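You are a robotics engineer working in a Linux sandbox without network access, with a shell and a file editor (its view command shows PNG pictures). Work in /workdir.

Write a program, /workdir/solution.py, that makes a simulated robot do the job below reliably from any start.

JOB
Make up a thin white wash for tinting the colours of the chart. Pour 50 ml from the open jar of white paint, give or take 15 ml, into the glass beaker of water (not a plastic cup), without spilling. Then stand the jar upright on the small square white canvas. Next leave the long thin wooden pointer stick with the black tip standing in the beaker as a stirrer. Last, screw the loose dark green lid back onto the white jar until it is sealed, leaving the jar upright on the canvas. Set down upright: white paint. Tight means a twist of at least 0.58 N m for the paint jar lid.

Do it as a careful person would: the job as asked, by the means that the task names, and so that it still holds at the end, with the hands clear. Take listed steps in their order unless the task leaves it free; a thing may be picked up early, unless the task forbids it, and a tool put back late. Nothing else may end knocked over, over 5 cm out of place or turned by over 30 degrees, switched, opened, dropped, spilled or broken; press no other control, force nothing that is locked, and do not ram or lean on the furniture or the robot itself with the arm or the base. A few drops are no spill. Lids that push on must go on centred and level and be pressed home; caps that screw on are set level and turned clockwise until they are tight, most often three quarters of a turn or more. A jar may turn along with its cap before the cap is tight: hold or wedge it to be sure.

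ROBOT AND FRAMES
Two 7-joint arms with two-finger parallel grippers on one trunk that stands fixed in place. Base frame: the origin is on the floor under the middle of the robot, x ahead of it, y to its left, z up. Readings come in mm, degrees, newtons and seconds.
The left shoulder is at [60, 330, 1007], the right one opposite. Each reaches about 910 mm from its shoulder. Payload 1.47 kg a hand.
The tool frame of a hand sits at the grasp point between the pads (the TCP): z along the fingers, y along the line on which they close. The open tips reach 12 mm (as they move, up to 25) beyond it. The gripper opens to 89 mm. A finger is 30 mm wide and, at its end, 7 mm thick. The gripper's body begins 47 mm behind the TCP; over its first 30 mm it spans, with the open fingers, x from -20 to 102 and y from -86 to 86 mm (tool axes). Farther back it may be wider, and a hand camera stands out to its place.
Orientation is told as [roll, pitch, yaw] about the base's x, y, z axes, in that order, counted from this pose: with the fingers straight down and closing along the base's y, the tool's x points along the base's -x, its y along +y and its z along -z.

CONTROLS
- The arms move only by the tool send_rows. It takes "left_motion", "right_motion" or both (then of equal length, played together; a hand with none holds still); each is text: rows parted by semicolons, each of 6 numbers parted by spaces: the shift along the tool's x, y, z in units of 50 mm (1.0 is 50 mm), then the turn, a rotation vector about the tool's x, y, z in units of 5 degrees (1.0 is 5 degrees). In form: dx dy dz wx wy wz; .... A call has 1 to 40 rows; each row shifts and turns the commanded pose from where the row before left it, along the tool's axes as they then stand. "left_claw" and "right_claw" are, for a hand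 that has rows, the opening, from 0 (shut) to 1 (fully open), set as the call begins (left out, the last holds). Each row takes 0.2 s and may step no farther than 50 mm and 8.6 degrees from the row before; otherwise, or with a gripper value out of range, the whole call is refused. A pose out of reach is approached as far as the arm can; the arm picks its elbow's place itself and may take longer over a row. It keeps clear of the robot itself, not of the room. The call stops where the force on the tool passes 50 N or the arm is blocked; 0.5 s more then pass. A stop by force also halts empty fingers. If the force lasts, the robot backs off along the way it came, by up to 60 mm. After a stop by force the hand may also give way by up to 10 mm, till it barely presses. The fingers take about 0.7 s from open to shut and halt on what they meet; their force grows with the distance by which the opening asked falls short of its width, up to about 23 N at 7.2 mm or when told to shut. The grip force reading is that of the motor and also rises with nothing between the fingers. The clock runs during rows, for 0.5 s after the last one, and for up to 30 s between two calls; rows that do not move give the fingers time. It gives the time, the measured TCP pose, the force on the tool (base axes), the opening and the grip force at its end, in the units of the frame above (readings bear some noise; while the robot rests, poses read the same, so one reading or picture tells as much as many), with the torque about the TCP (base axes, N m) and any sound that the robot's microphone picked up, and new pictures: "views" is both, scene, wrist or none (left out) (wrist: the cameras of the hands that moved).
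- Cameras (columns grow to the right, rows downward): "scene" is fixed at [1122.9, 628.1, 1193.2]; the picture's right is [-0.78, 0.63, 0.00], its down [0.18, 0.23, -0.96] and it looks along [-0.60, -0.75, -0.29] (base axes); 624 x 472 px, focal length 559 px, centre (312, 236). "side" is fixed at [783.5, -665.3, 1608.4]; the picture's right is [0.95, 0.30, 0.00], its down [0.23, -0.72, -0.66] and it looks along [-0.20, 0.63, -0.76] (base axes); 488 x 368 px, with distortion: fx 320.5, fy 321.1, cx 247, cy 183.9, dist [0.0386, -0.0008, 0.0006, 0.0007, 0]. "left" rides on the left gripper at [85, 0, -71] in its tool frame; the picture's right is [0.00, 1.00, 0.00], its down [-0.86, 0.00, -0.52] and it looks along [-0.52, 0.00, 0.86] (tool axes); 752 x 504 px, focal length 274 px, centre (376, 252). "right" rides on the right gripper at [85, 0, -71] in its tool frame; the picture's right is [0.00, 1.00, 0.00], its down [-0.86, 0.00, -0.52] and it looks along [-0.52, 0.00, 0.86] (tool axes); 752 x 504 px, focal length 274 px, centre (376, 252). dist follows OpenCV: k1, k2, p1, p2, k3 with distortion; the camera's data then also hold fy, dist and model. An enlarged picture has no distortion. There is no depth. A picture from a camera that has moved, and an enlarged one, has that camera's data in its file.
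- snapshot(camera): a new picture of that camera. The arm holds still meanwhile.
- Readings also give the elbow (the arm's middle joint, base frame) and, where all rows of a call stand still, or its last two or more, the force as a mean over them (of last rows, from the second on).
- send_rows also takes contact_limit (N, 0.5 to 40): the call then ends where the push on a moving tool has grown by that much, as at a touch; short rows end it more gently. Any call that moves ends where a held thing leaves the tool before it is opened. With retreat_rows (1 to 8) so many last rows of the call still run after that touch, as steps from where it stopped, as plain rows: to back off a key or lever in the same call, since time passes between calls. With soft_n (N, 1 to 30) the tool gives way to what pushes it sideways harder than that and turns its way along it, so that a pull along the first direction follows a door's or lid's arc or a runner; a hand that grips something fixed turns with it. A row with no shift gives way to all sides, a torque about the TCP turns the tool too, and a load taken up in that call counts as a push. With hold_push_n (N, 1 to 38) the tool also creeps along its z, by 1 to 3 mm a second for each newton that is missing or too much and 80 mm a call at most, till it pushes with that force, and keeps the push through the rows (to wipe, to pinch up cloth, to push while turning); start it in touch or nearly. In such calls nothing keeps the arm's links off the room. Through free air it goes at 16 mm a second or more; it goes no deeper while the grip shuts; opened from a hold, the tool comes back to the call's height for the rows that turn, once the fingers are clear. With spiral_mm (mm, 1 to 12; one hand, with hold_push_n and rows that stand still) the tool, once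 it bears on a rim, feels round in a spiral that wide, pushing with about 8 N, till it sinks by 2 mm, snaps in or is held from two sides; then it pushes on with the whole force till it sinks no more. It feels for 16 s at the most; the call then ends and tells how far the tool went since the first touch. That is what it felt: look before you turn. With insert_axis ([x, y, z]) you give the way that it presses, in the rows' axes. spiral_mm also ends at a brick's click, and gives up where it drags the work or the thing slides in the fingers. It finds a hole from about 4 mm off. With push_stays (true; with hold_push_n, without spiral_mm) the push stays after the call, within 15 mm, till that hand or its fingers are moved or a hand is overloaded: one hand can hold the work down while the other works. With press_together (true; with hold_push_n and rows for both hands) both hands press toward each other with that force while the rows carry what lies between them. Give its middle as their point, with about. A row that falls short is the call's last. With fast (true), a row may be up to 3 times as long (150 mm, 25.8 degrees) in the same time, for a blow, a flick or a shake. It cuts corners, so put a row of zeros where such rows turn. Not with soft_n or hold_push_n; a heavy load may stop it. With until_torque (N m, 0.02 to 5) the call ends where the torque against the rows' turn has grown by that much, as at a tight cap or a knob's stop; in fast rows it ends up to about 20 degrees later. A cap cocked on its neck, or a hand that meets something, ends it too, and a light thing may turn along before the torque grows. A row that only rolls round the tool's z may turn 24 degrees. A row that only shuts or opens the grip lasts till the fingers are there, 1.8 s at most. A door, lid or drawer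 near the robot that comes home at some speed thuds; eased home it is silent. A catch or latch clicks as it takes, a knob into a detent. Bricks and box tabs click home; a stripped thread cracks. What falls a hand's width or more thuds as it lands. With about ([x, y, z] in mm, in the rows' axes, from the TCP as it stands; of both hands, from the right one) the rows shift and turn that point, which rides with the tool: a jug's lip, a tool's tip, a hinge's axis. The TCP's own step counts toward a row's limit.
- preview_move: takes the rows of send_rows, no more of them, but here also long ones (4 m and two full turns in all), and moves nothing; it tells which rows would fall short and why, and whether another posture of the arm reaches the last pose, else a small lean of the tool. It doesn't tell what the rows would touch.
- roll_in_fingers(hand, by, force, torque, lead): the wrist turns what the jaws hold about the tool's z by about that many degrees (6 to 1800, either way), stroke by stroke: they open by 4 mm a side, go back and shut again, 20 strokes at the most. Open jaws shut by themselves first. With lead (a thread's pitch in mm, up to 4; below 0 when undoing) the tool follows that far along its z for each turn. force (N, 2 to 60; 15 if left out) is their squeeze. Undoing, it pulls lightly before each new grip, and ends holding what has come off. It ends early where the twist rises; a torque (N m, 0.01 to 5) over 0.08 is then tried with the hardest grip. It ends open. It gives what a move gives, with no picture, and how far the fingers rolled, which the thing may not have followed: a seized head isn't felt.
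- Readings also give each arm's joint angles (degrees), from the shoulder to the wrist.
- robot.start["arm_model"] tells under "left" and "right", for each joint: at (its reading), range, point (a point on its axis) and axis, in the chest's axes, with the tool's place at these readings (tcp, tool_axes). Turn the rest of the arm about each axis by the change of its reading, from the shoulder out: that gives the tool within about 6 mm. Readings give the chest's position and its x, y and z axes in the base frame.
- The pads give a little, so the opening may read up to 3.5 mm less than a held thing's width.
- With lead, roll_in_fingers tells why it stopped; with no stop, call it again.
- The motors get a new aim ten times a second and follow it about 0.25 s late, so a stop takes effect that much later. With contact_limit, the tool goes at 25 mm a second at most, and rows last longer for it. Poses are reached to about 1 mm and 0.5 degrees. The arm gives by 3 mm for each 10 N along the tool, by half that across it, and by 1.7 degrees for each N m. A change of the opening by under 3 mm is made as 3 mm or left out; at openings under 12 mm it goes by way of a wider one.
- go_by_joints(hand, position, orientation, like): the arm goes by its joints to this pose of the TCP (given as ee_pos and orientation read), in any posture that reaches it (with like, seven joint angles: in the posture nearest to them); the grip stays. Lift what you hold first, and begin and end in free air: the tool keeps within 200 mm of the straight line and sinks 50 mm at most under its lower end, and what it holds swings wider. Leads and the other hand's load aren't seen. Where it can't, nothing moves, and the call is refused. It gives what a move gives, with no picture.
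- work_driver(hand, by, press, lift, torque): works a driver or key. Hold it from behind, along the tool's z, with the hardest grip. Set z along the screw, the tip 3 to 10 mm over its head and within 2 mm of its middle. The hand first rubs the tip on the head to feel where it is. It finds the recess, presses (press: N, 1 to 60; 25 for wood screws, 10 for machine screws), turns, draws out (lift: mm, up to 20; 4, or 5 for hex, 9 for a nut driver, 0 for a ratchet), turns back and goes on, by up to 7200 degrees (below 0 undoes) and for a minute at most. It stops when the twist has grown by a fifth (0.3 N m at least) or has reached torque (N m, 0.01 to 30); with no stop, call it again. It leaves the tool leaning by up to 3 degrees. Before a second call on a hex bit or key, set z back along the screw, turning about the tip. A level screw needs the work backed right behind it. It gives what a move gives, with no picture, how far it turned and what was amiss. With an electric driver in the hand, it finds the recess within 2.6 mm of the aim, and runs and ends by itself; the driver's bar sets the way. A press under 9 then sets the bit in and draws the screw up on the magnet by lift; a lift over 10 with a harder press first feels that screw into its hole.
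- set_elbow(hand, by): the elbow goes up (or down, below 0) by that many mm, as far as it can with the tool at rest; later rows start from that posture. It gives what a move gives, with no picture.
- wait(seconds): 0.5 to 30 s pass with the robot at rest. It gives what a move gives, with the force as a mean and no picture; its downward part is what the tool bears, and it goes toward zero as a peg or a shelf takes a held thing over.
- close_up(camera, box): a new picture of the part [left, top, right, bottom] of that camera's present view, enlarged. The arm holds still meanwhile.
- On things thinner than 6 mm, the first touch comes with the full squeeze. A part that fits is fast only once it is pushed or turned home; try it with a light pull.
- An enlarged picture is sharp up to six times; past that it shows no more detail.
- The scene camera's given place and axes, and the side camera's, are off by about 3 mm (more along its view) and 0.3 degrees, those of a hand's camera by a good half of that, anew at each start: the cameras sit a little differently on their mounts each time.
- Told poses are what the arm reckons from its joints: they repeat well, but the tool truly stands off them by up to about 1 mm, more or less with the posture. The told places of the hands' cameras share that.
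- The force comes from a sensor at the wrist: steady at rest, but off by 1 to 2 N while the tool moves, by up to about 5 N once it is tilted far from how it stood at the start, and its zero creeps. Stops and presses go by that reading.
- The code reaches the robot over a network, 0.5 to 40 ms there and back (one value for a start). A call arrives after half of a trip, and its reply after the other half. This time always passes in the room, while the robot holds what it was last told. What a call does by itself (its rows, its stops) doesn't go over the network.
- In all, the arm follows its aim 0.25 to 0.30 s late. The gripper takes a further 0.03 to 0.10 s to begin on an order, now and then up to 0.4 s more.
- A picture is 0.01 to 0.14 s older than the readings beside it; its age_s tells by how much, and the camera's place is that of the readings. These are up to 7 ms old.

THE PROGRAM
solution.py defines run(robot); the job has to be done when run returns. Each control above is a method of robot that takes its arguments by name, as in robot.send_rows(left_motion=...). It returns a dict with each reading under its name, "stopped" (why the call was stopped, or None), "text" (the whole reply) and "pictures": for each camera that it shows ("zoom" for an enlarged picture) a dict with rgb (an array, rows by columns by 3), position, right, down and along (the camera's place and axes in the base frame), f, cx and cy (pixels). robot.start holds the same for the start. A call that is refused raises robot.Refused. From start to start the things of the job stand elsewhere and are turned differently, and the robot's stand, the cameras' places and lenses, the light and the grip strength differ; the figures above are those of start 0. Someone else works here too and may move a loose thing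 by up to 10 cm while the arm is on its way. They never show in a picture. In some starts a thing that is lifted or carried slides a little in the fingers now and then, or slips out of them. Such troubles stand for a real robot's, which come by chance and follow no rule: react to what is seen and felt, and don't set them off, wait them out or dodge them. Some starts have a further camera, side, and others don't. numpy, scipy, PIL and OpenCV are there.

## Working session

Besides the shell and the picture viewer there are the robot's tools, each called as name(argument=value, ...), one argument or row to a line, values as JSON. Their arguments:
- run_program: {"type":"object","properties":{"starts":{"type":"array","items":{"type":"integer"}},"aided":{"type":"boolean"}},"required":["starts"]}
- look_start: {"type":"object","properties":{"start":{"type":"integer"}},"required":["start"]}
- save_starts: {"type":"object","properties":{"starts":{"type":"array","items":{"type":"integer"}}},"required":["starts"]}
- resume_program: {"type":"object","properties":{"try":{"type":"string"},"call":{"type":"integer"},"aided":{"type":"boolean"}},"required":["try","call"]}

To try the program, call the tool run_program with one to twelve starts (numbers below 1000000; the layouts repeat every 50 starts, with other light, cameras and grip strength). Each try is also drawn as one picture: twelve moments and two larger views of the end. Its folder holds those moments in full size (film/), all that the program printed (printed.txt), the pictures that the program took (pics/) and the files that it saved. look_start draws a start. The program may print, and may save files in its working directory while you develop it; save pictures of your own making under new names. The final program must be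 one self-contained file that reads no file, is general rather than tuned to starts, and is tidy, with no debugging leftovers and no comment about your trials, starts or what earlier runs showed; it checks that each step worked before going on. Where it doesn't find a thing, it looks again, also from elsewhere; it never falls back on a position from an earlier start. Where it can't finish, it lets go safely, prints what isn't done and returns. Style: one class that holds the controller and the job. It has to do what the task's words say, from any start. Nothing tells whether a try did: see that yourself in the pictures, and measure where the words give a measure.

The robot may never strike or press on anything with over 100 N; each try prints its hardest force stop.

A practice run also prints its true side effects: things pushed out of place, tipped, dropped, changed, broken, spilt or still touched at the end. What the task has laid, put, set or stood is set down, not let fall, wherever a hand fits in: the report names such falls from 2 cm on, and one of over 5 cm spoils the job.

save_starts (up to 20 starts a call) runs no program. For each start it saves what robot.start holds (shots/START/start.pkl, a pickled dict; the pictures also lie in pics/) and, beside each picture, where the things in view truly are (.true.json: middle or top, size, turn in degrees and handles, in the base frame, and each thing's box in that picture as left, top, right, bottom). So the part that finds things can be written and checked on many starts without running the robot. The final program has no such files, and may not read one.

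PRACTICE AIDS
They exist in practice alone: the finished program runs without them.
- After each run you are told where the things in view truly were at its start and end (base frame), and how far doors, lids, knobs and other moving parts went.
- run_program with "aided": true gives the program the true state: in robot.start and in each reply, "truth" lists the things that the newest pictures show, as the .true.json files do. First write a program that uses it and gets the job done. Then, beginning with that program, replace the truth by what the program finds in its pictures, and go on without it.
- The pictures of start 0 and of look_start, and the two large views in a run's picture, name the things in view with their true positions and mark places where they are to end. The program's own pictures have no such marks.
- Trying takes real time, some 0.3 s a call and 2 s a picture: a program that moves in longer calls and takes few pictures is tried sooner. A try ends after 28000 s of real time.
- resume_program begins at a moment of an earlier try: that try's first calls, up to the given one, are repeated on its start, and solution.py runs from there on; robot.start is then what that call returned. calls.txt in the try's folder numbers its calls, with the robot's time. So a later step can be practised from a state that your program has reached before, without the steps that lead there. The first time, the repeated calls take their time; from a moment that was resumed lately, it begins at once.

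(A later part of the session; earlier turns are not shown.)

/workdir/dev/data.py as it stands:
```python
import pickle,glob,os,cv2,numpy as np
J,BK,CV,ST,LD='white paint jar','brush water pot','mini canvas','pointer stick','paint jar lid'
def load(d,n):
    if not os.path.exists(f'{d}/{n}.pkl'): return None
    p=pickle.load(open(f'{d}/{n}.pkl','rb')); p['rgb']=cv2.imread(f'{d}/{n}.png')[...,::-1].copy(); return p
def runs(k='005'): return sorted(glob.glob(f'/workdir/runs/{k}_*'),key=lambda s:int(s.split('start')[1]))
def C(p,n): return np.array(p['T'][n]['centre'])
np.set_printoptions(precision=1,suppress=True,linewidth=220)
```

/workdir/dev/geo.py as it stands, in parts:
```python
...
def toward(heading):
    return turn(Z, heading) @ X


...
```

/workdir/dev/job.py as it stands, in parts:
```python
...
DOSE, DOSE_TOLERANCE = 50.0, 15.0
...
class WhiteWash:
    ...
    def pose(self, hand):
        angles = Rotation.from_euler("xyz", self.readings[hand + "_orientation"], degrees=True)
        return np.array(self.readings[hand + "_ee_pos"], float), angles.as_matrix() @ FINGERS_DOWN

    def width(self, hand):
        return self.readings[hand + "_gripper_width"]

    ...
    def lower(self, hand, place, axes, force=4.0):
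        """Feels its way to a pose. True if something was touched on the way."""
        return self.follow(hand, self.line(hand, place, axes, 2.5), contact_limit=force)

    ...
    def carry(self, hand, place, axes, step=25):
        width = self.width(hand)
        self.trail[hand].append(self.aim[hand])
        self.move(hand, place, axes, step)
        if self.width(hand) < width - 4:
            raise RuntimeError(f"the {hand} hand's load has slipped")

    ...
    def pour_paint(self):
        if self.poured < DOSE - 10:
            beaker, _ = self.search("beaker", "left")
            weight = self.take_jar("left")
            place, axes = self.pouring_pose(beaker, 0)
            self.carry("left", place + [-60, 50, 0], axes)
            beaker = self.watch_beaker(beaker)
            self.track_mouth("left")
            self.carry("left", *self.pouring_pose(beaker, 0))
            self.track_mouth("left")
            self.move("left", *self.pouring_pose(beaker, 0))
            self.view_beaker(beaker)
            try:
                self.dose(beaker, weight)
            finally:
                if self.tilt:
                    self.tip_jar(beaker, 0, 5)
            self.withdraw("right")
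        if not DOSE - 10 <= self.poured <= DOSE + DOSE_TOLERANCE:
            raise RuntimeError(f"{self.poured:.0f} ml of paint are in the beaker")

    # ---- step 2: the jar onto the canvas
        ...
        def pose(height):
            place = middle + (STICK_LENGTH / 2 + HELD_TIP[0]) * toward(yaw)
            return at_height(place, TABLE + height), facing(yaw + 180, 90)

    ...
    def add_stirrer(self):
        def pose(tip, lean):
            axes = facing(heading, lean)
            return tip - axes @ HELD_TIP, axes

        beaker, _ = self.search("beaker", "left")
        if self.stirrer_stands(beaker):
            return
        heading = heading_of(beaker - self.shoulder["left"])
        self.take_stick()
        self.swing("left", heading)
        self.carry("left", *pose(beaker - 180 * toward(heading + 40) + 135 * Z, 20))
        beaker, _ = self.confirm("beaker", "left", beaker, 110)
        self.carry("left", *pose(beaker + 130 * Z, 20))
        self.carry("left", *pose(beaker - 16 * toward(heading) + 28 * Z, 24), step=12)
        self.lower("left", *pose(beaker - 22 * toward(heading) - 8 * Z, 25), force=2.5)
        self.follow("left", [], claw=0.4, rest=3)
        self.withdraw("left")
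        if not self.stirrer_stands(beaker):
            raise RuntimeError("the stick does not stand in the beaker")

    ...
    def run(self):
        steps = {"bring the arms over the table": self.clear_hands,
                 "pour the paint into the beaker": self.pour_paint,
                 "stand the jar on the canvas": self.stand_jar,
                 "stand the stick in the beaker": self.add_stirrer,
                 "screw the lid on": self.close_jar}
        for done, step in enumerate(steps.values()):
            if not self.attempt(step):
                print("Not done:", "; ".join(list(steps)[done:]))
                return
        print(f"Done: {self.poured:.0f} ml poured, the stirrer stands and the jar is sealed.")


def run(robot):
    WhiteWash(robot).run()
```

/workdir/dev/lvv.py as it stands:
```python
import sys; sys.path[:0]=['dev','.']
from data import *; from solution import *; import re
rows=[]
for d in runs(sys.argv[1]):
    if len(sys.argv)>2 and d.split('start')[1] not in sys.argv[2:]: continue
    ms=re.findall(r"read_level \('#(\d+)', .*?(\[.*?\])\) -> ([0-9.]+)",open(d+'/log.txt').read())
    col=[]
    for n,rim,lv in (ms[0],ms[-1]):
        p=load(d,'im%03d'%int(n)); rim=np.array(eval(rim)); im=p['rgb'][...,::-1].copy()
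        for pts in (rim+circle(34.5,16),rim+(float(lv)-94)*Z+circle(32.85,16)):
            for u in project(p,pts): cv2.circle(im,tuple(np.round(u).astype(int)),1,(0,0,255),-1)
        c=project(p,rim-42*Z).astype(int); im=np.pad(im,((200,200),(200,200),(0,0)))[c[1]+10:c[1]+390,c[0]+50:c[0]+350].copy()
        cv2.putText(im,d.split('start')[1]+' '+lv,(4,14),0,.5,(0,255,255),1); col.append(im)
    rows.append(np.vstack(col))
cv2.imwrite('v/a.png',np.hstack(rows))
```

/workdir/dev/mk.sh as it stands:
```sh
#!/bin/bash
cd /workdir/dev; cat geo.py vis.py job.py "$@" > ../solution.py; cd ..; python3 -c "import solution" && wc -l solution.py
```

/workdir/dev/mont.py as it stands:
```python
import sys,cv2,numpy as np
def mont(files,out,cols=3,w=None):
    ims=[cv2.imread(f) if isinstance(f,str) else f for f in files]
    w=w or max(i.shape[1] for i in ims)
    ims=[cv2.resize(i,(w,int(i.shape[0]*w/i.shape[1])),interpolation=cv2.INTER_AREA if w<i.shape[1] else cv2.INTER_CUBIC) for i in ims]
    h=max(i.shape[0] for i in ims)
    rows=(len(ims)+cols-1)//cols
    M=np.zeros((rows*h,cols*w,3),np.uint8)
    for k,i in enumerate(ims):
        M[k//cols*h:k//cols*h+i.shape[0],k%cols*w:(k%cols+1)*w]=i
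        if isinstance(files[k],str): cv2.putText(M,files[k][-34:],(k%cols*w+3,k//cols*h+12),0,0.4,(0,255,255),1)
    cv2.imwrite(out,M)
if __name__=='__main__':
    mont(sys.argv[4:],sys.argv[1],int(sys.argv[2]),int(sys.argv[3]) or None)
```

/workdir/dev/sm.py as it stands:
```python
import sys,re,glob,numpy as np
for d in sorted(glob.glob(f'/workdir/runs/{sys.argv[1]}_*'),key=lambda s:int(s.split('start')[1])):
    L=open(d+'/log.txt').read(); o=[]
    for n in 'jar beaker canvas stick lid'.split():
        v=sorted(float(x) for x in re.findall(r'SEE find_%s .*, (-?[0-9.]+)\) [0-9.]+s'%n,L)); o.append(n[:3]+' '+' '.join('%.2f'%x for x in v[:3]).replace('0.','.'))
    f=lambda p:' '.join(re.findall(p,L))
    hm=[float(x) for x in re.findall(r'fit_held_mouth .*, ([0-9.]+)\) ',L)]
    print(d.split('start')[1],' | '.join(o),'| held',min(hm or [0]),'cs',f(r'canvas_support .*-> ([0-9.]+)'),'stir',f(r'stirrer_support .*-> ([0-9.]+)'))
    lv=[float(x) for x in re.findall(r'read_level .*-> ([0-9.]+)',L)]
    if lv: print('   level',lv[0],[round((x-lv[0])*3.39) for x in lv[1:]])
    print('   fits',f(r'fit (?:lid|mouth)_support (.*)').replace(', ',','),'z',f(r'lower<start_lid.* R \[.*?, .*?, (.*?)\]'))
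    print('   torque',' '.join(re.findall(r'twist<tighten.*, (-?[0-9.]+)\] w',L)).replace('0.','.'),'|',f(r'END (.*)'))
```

View /workdir/v/a.png

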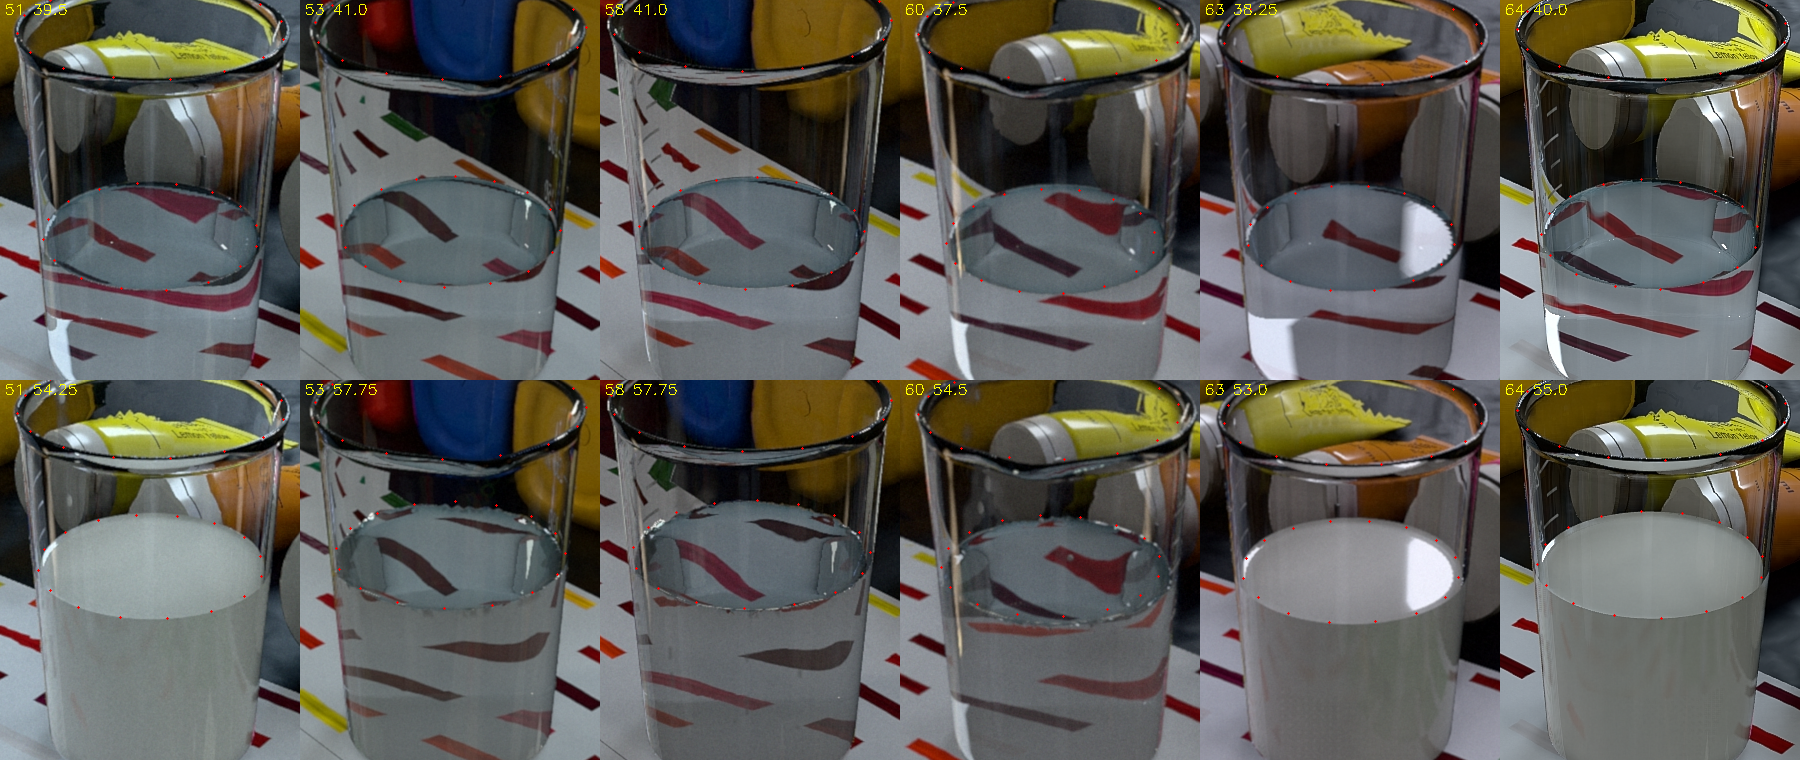

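```bash
cd /workdir && for d in runs/007_* runs/009_*; do echo -n "$(grep 'lower<add_stirrer' $d/log.txt | sed -E 's/.* L \[[^,]*, [^,]*, ([^]]*)\].*/\1/' | tr '\n' ' ')"; done; echo; cat > /tmp/c.py <<'E'
import sys; sys.path[:0]=['dev','.']
from data import *; from solution import *
for d in runs('005'):
    o=[]
    for n in ('st2','st3','st4','st5','st6'):
        p=load(d,n)
        if p is None or ST not in p['T']: continue
        A=np.array([p['right'],p['down'],p['along']]).T; R=A@np.array([[0,1,0],[-.857,0,-.515],[-.515,0,.857]]); q=np.array(p['position'])-R@[85,0,-71]
        o.append(f"{n} {(R.T@(C(p,ST)-q)).round().astype(int)} t{p['T'][ST]['tilt']:.0f}")
    print(d[-7:],*o)
E
python3 /tmp/c.py; python3 dev/mont.py v/a.png 4 470 runs/005_start3/st{3,4,5,6}.png
```

```text
931.0 930.0 930.3 932.1 929.2 928.4 932.0 928.9 930.2 928.5 931.6 932.8 929.0 929.2 
_start0 st2 [-36   0  49] t0 st3 [-36   1  25] t2 st4 [-35  -1  25] t70 st5 [-35  -1  25] t70 st6 [-35  -2  25] t63
_start3 st2 [-36   0  48] t0 st3 [-37   0  24] t0 st4 [-36   0  25] t70 st5 [-36   0  24] t70 st6 [-37   0  25] t63
_start4 st2 [-35  -1  49] t0 st3 [-36   0  24] t2 st4 [-36  -1  23] t70 st5 [-36  -1  24] t70 st6 [-36   0  23] t64
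_start5 st2 [-35   0  48] t0 st3 [-36   1  85] t0 st4 [-293  165   23] t0 st5 [-334  165  -89] t0 st6 [-229  166 -102] t0
_start7 st2 [-36   0  49] t0 st3 [-36   0  24] t1 st4 [-36   0  24] t70 st5 [-36  -1  24] t70 st6 [-37   0  24] t63
_start8 st2 [-36   0  48] t0 st3 [-36   0  24] t0 st4 [-35   0  24] t70 st5 [-36   0  24] t70 st6 [-36   0  24] t64
_start9 st2 [-36   0  49] t0 st3 [-36  -1  24] t0 st4 [-37   0  25] t71 st5 [-36   0  24] t71 st6 [-37   1  25] t64
start10 st2 [-36   0  49] t0 st3 [-36   0  24] t0 st4 [-37   0  23] t70 st5 [-37   1  23] t70 st6 [-36   0  23] t64
start13 st2 [-36   0  48] t0 st3 [-36   0  24] t0 st4 [-36   0  24] t70 st5 [-36  -1  24] t70 st6 [-36   0  24] t63
start14 st2 [-35   0  49] t0 st3 [-31   1  84] t0 st4 [-294  147   19] t0 st5 [-336  146  -96] t0 st6 [-233  145 -107] t0
start16 st2 [-36   1  49] t0 st3 [-36   0  23] t1 st4 [-38  -1  23] t70 st5 [-38  -1  23] t70 st6 [-38  -1  23] t63
start17 st2 [-36   0  49] t0 st3 [-37   0  24] t0 st4 [-36   0  24] t70 st5 [-36   0  24] t70 st6 [-36  -1  24] t63
```

View /workdir/v/a.png

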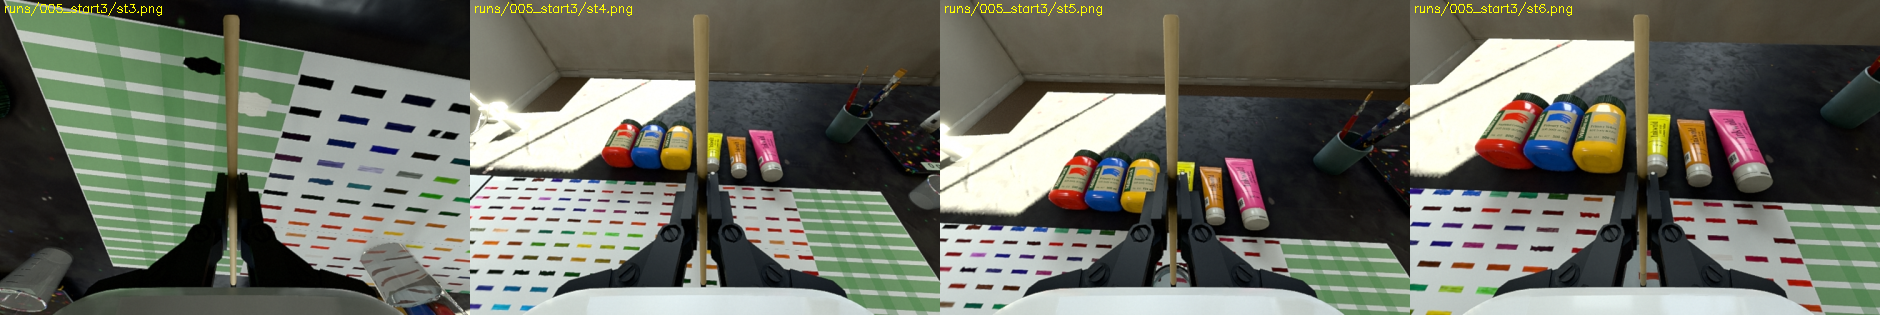

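```bash
cd /workdir && python3 - <<'E'
s=open('dev/job.py').read()
def rep(a,b):
    global s
    assert s.count(a)==1,a
    s=s.replace(a,b)
rep('''        self.carry("left", *pose(beaker - 16 * toward(heading) + 28 * Z, 24), step=12)
''','''        self.trail["left"].append(self.aim["left"])
        if self.lower("left", *pose(beaker - 12 * toward(heading) + 50 * Z, 23)):
            raise RuntimeError("the stick did not go into the beaker")
''')
rep('''        if not DOSE - 10 <= self.poured <= DOSE + DOSE_TOLERANCE:
            raise RuntimeError(f"{self.poured:.0f} ml of paint are in the beaker")
''','''        if self.poured < DOSE - 10:
            raise RuntimeError(f"only {self.poured:.0f} ml of paint are in the beaker")
''')
rep('''        print(f"Done: {self.poured:.0f} ml poured, the stirrer stands and the jar is sealed.")
''','''        if self.poured > DOSE + DOSE_TOLERANCE:
            print(f"Not done as asked: about {self.poured:.0f} ml of paint went into the beaker.")
        else:
            print(f"Done: about {self.poured:.0f} ml poured, the stirrer stands, the jar is sealed.")
''')
open('dev/job.py','w').write(s)
E
cat > dev/p3.py <<'E'
def plan(w):
    fired=set()
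    def once(name,cond,after=False):
        f=getattr(w,name)
        def g(*a,**k):
            r=f(*a,**k)
            if name not in fired and cond(): fired.add(name); raise RuntimeError('test fault in '+name)
            return r
        setattr(w,name,g)
    once('view_beaker',lambda:w.poured>14)
    once('lower',lambda:w.jar is not None and 4<w.width('left')<10 and w.aim['left'][0][2]>900)
    once('hold_jar',lambda:True)
    w.run()
E
bash dev/mk.sh dbg.py p3.py
```

```text
1148 solution.py
```

run_program(
  starts=[65,66,67,68],
)

```text
start 65: the program ran to its end; ended at 483 s after 316 calls; force stops 0; side effects: none; picture: runs/011_start65/film.png
truly, at the start (base frame, mm): white paint jar middle [670.0, -50.0, 824.0], turned -90.0 degrees; brush water pot middle [760.0, 341.0, 809.0], turned 177.0 degrees; mini canvas middle [663.0, -317.0, 768.0], turned -172.0 degrees; pointer stick middle [606.0, 94.0, 765.0], turned 8.0 degrees; paint jar lid middle [540.0, -150.0, 771.0], turned -90.0 degrees; masking tape strip middle [486.0, 25.0, 761.0], turned -90.0 degrees; masking tape strip middle [511.0, 25.0, 761.0], turned -90.0 degrees; masking tape strip middle [536.0, 25.0, 761.0], turned -90.0 degrees
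truly, at the end (base frame, mm): white paint jar middle [670.0, -317.0, 839.0], turned -130.0 degrees; brush water pot middle [760.0, 341.0, 809.0], turned 177.0 degrees; mini canvas middle [663.0, -317.0, 768.0], turned -172.0 degrees; pointer stick middle [804.0, 337.0, 879.0], turned 171.0 degrees; paint jar lid middle [670.0, -317.0, 894.0], turned -80.0 degrees; pencil middle [520.0, -380.0, 764.0], turned -84.0 degrees; eraser middle [565.0, -370.0, 766.0], turned -102.0 degrees; taped chart of green mixes middle [584.0, 191.0, 761.0], turned -90.0 degrees; masking tape strip middle [486.0, 25.0, 761.0], turned -90.0 degrees; masking tape strip middle [511.0, 25.0, 761.0], turned -90.0 degrees; masking tape strip middle [536.0, 25.0, 761.0], turned -90.0 degrees; masking tape strip middle [561.0, 25.0, 761.0], turned -90.0 degrees; long tape strip middle [654.0, 80.0, 761.0], turned -90.0 degrees; masking tape strip middle [587.0, 25.0, 761.0], turned -90.0 degrees; masking tape strip middle [612.0, 25.0, 761.0], turned -90.0 degrees; masking tape strip middle [637.0, 25.0, 761.0], turned -90.0 degrees
truly, parts that move: lemon tube lid turns from 0 (shut) to 150 (open) degrees: -0 at the start, -0 to -0 on the way, -0 at the end; ochre tube lid turns from 0 (shut) to 150 (open) degrees: -0 at the start, -0 to -0 on the way, -0 at the end; magenta tube lid turns from 0 (shut) to 150 (open) degrees: 0 at the start, 0 to 0 on the way, 0 at the end; paint scale tare button slides from 0 (shut) to 2 (open) mm: -0 at the start, -0 to -0 on the way, -0 at the end
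pour_paint: test fault in view_beaker
add_stirrer: test fault in lower
close_jar: test fault in hold_jar
Done: about 47 ml poured, the stirrer stands, the jar is sealed.

start 66: the program ran to its end; ended at 488 s after 329 calls; force stops 0; side effects: none; picture: runs/011_start66/film.png
truly, at the start (base frame, mm): white paint jar middle [720.0, -50.0, 824.0], turned -90.0 degrees; brush water pot middle [838.0, 371.0, 809.0], turned -136.0 degrees; mini canvas middle [736.0, -308.0, 768.0], turned -42.0 degrees; pointer stick middle [656.0, 94.0, 765.0], turned 8.0 degrees; paint jar lid middle [590.0, -150.0, 771.0], turned -90.0 degrees; masking tape strip middle [536.0, 25.0, 761.0], turned -90.0 degrees; masking tape strip middle [561.0, 25.0, 761.0], turned -90.0 degrees
truly, at the end (base frame, mm): white paint jar middle [737.0, -311.0, 839.0], turned -145.0 degrees; brush water pot middle [838.0, 371.0, 809.0], turned -136.0 degrees; mini canvas middle [736.0, -308.0, 768.0], turned -42.0 degrees; pointer stick middle [882.0, 385.0, 884.0], turned -161.0 degrees; paint jar lid middle [737.0, -311.0, 894.0], turned -100.0 degrees; pencil middle [570.0, -380.0, 764.0], turned -84.0 degrees; eraser middle [615.0, -370.0, 766.0], turned -102.0 degrees; taped chart of green mixes middle [634.0, 191.0, 761.0], turned -90.0 degrees; masking tape strip middle [536.0, 25.0, 761.0], turned -90.0 degrees; masking tape strip middle [561.0, 25.0, 761.0], turned -90.0 degrees; masking tape strip middle [586.0, 25.0, 761.0], turned -90.0 degrees; masking tape strip middle [611.0, 25.0, 761.0], turned -90.0 degrees; masking tape strip middle [636.0, 25.0, 761.0], turned -90.0 degrees; long tape strip middle [704.0, 80.0, 761.0], turned -90.0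 degrees; masking tape strip middle [662.0, 25.0, 761.0], turned -90.0 degrees; masking tape strip middle [687.0, 25.0, 761.0], turned -90.0 degrees
truly, parts that move: lemon tube lid turns from 0 (shut) to 150 (open) degrees: -0 at the start, -0 to -0 on the way, -0 at the end; ochre tube lid turns from 0 (shut) to 150 (open) degrees: -0 at the start, -0 to -0 on the way, -0 at the end; magenta tube lid turns from 0 (shut) to 150 (open) degrees: 0 at the start, 0 to 0 on the way, 0 at the end; paint scale tare button slides from 0 (shut) to 2 (open) mm: -0 at the start, -0 to -0 on the way, -0 at the end
pour_paint: test fault in view_beaker
add_stirrer: test fault in lower
close_jar: test fault in hold_jar
Done: about 47 ml poured, the stirrer stands, the jar is sealed.

start 67: the program ran to its end; ended at 511 s after 342 calls; force stops 0; side effects: none; picture: runs/011_start67/film.png
truly, at the start (base frame, mm): white paint jar middle [720.0, -50.0, 824.0], turned -90.0 degrees; brush water pot middle [818.0, 350.0, 809.0], turned 16.0 degrees; mini canvas middle [737.0, -294.0, 768.0], turned 117.0 degrees; pointer stick middle [656.0, 95.0, 765.0], turned 8.0 degrees; paint jar lid middle [590.0, -150.0, 771.0], turned -90.0 degrees; masking tape strip middle [536.0, 25.0, 761.0], turned -90.0 degrees; masking tape strip middle [561.0, 25.0, 761.0], turned -90.0 degrees; masking tape strip middle [586.0, 25.0, 761.0], turned -90.0 degrees
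truly, at the end (base frame, mm): white paint jar middle [744.0, -298.0, 839.0], turned -146.0 degrees; brush water pot middle [818.0, 349.0, 809.0], turned 16.0 degrees; mini canvas middle [737.0, -294.0, 768.0], turned 117.0 degrees; pointer stick middle [863.0, 343.0, 881.0], turned 176.0 degrees; pencil middle [570.0, -380.0, 764.0], turned -84.0 degrees; paint jar lid middle [744.0, -298.0, 894.0], turned -107.0 degrees; eraser middle [615.0, -370.0, 766.0], turned -102.0 degrees; taped chart of green mixes middle [634.0, 191.0, 761.0], turned -90.0 degrees; masking tape strip middle [536.0, 25.0, 761.0], turned -90.0 degrees; masking tape strip middle [561.0, 25.0, 761.0], turned -90.0 degrees; masking tape strip middle [586.0, 25.0, 761.0], turned -90.0 degrees; masking tape strip middle [611.0, 25.0, 761.0], turned -90.0 degrees; masking tape strip middle [636.0, 25.0, 761.0], turned -90.0 degrees; long tape strip middle [704.0, 80.0, 761.0], turned -90.0 degrees; masking tape strip middle [662.0, 25.0, 761.0], turned -90.0 degrees; masking tape strip middle [687.0, 25.0, 761.0], turned -90.0 degrees
truly, parts that move: lemon tube lid turns from 0 (shut) to 150 (open) degrees: -0 at the start, -0 to -0 on the way, -0 at the end; ochre tube lid turns from 0 (shut) to 150 (open) degrees: -0 at the start, -0 to -0 on the way, -0 at the end; magenta tube lid turns from 0 (shut) to 150 (open) degrees: 0 at the start, 0 to 0 on the way, 0 at the end; paint scale tare button slides from 0 (shut) to 2 (open) mm: -0 at the start, -0 to -0 on the way, -0 at the end
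pour_paint: the jar has slid too far down in the fingers
pour_paint: test fault in view_beaker
add_stirrer: test fault in lower
close_jar: test fault in hold_jar
Done: about 47 ml poured, the stirrer stands, the jar is sealed.

start 68: the program ran to its end; ended at 490 s after 335 calls; force stops 0; side effects: none; picture: runs/011_start68/film.png
truly, at the start (base frame, mm): white paint jar middle [720.0, 0.0, 824.0], turned -90.0 degrees; brush water pot middle [815.0, 275.0, 809.0], turned -54.0 degrees; mini canvas middle [713.0, -291.0, 768.0], turned -177.0 degrees; pointer stick middle [656.0, 144.0, 765.0], turned 8.0 degrees
truly, at the end (base frame, mm): white paint jar middle [716.0, -295.0, 839.0], turned -127.0 degrees; brush water pot middle [815.0, 275.0, 809.0], turned -54.0 degrees; mini canvas middle [713.0, -291.0, 768.0], turned -177.0 degrees; pointer stick middle [859.0, 279.0, 881.0], turned -177.0 degrees; paint jar lid middle [716.0, -295.0, 894.0], turned -75.0 degrees; pencil middle [570.0, -330.0, 764.0], turned -84.0 degrees; eraser middle [615.0, -320.0, 766.0], turned -102.0 degrees; taped chart of green mixes middle [634.0, 241.0, 761.0], turned -90.0 degrees; masking tape strip middle [536.0, 75.0, 761.0], turned -90.0 degrees; masking tape strip middle [561.0, 75.0, 761.0], turned -90.0 degrees; masking tape strip middle [586.0, 75.0, 761.0], turned -90.0 degrees; masking tape strip middle [611.0, 75.0, 761.0], turned -90.0 degrees; masking tape strip middle [637.0, 75.0, 761.0], turned -90.0 degrees; masking tape strip middle [662.0, 75.0, 761.0], turned -90.0 degrees; long tape strip middle [704.0, 130.0, 761.0], turned -90.0 degrees; masking tape strip middle [687.0, 75.0, 761.0], turned -90.0 degrees
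truly, parts that move: ochre tube lid turns from 0 (shut) to 150 (open) degrees: -0 at the start, -0 to -0 on the way, -0 at the end; lemon tube lid turns from 0 (shut) to 150 (open) degrees: -0 at the start, -0 to -0 on the way, -0 at the end; magenta tube lid turns from 0 (shut) to 150 (open) degrees: 0 at the start, 0 to 0 on the way, 0 at the end; paint scale tare button slides from 0 (shut) to 2 (open) mm: -0 at the start, -0 to -0 on the way, -0 at the end
pour_paint: test fault in view_beaker
add_stirrer: test fault in lower
close_jar: test fault in hold_jar
Done: about 45 ml poured, the stirrer stands, the jar is sealed.
```

```bash
cd /workdir && python3 dev/sm.py 011; grep -h -B1 "slid too far" runs/011_start67/log.txt | cut -c1-140; python3 dev/lvv.py 011; python3 -c "
import cv2; im=cv2.imread('v/a.png'); cv2.imwrite('v/a.png',cv2.resize(im,None,fx=.8,fy=.8,interpolation=cv2.INTER_AREA))"
```

```text
65 jar .71 .72 .73 | bea .44 .45 .46 | can .70 .75 .76 | sti .85 .86 .90 | lid .02 .59 .62 | held 0.53 cs 0.71 stir 0.3 0.34 1.0
   level 41.25 [1, 1, 2, 1, 6, 10, 18, 31, 31, 31, 31, 31, 31, 36, 37, 40, 42, 46, 48, 47]
   fits [0.2,2.2,3.2] 0.52 [0.8,1.5,1.2] 0.63 z 909.8
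   torque -.42 .22 .36 .44 .57 .78 .84 .27 | real 2912.86 turn 258.47
66 jar .71 .72 .74 | bea .40 .40 .43 | can .63 .73 .74 | sti .96 .96 .96 | lid .02 .49 .49 | held 0.49 cs 0.47 stir 0.24 0.23 0.99
   level 40.5 [0, 1, 1, 1, 5, 8, 15, 36, 33, 35, 33, 32, 33, 32, 33, 32, 34, 35, 36, 38, 41, 43, 48, 47]
   fits [-1.5,-1.2,6.0] 0.5 [1.8,-1.0,2.0] 0.6 z 909.2
   torque -.04 .45 .5 .63 .3 .79 .8 .25 | real 2956.64 turn 276.77
67 jar .66 .69 .71 | bea .44 .44 .44 | can .67 .77 .77 | sti .96 .96 .96 | lid .02 .57 .66 | held 0.43 cs 0.71 stir 0.44 0.44 1.0
   level 41.0 [2, 1, 2, 2, 2, 6, 11, 21, 38, 19, 42, 19, 38, 19, 30, 19, 43, 44, 45, 48, 47]
   fits [1.5,0.8,2.5] 0.6 [0.8,1.0,-1.2] 0.58 z 909.2
   torque -.16 .21 .42 .55 .64 .69 .8 .79 .32 | real 2450.91 turn 279.87
68 jar .67 .69 .69 | bea .40 .41 .42 | can .72 .76 .76 | sti .95 .95 .96 | lid .03 .58 .60 | held 0.51 cs 0.71 stir 0.35 0.36 1.0
   level 40.25 [1, 1, 1, 1, 1, 1, 7, 9, 15, 35, 36, 36, 35, 36, 35, 36, 36, 36, 28, 28, 35, 36, 40, 42, 47, 45]
   fits [0.5,0.5,2.0] 0.54 [0.5,2.0,-1.2] 0.62 z 909.3
   torque -.41 .25 .4 .56 .59 .76 .78 .35 | real 2908.75 turn 259.38
20 24.6   SEE fit_held_mouth ('#20', [65.8, 0.0, -20.6], 'h0/d24') -> ([26.2, 3.8, -3.2], 0.81) 0.1s
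20 24.6 TROUBLE RuntimeError('the jar has slid too far down in the fingers') 4
```

View /workdir/v/a.png

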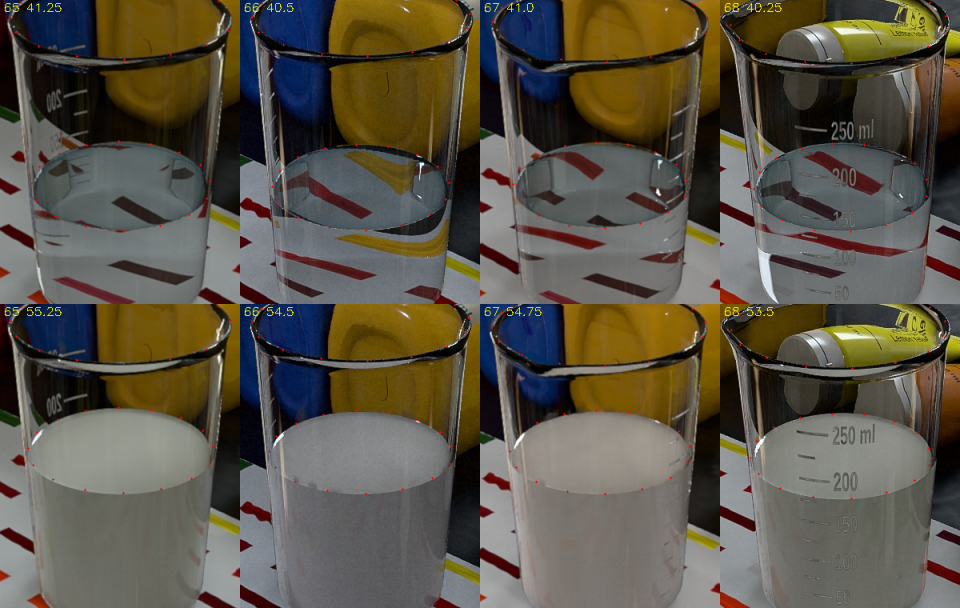

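```bash
cd /workdir; wc -l dev/geo.py dev/vis.py dev/job.py dev/dbg.py; cat dev/mk.sh; cat dev/geo.py
```

```text
  115 dev/geo.py
  321 dev/vis.py
  629 dev/job.py
   70 dev/dbg.py
 1135 total
#!/bin/bash
cd /workdir/dev; cat geo.py vis.py job.py "$@" > ../solution.py; cd ..; python3 -c "import solution" && wc -l solution.py
"""Makes a thin white wash: pours the paint, stands the jar on the canvas,
puts the stirrer in the beaker and screws the lid on.

Lengths are in mm, angles in degrees, places in the robot's base frame.
"""
from functools import partial
from itertools import product

import cv2
import numpy as np
from scipy import interpolate, ndimage
from scipy.spatial.transform import Rotation

X, Y, Z = np.eye(3)
FINGERS_DOWN = np.diag([-1.0, 1.0, -1.0])

TABLE = 760.5
JAR_HEIGHT, NECK_RADIUS, BORE_RADIUS = 126.5, 30.2, 28.5
JAR_PROFILE = (1.5, 33.2), (8.3, 37.2), (84.5, 37.2), (95, 36.1)  # height, half width
BEAKER_HEIGHT, RIM_RADIUS, WATER_RADIUS = 94.0, 34.5, 32.85
ML_PER_MM = np.pi * WATER_RADIUS ** 2 / 1000
CANVAS_TOP, CANVAS_SIDE = TABLE + 15.5, 100.0
LID_HEIGHT, LID_RADIUS, LID_BORE_RADIUS = 21.0, 34.35, 31.5
STICK_LENGTH, STICK_RADIUS, TIP_LENGTH = 268.0, 3.5, 30.0


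# ---------------------------------------------------------------- geometry

def turn(axis, angle):
    return Rotation.from_rotvec(np.radians(angle) * np.asarray(axis)).as_matrix()


def toward(heading):
    return turn(Z, heading) @ X


def heading_of(vector):
    return np.degrees(np.arctan2(vector[1], vector[0]))


def wrap(angle, period=360):
    return (angle + period / 2) % period - period / 2


def at_height(point, z):
    return np.array([point[0], point[1], z], float)


def apart(a, b):
    return float(np.hypot(a[0] - b[0], a[1] - b[1]))


def limited(vector, length):
    return vector * length / max(np.linalg.norm(vector), length)


def angle_between(axes_a, axes_b):
    return np.degrees(Rotation.from_matrix(axes_a.T @ axes_b).magnitude())


def facing(heading, dip):
    """Tool axes with the fingers along a heading, dipped below level, camera on top."""
    return turn(Z, heading) @ turn(Y, dip) @ np.array([Z, -Y, X]).T


def arm_chain(start, hand):
    model = start["arm_model"][hand]
    chest, origin = np.array(start["chest axes"]).T, np.array(start["chest position"])
    return {"zero": np.array(model["at"]), "limits": np.array(model["range"]),
            "points": np.array(model["point"]) @ chest.T + origin,
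            "axes": np.array(model["axis"]) @ chest.T,
            "tcp": chest @ model["tcp"] + origin,
            "tool": chest @ np.array(model["tool_axes"]).T}


def forward_kinematics(chain, joints):
    """The tool's place and axes, and the place and axis of every joint."""
    turns = Rotation.from_rotvec(chain["axes"] * np.radians(joints - chain["zero"])[:, None])
    rotation, shift, points, axes = np.eye(3), np.zeros(3), [], []
    for point, axis, step in zip(chain["points"], chain["axes"], turns.as_matrix()):
        points.append(rotation @ point + shift)
        axes.append(rotation @ axis)
        shift = shift + rotation @ (point - step @ point)
        rotation = rotation @ step
    return (rotation @ chain["tcp"] + shift, rotation @ chain["tool"],
            np.array(points), np.array(axes))


def inverse_kinematics(chain, place, axes):
    """Joint angles for a tool pose with the elbow up, or None if it is out of reach."""
    arm_heading = heading_of(place - chain["points"][0])
    side = np.sign(chain["axes"][0][2])
    swing = side * wrap(arm_heading - heading_of(np.cross(Z, axes[:, 1])))
    if axes[2, 2] < -0.65:
        joints = np.array([side * arm_heading, 30, 0, 100, 0, 40, swing])
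    elif axes[2, 2] > -0.1:  # level fingers: the wrist is turned over to keep the forearm high
        over = 160 * np.sign(swing)
        joints = np.array([side * arm_heading, 50, 0, 80, -over, 30, over])
    else:
        joints = np.array([side * arm_heading, 40, 0, 110, swing, -45, 0])
    low, high = chain["limits"][:, 0] + 2, chain["limits"][:, 1] - 2
    low[3] = 26
    for step in range(90):
        tcp, tool, points, hinges = forward_kinematics(chain, joints)
        error = np.r_[(place - tcp) / 200, Rotation.from_matrix(axes @ tool.T).as_rotvec()]
        if step > 10 and np.linalg.norm(error) < 0.004:
            return joints
        jacobian = np.vstack([np.cross(hinges, tcp - points).T / 200, hinges.T])
        jacobian[:, 2] *= step > 45
        change = jacobian.T @ np.linalg.solve(jacobian @ jacobian.T + 0.002 * np.eye(6), error)
        change *= min(1, 0.25 / (np.abs(change).max() + 1e-9))
        joints = np.clip(joints + np.degrees(change), low, high)
    return None
```

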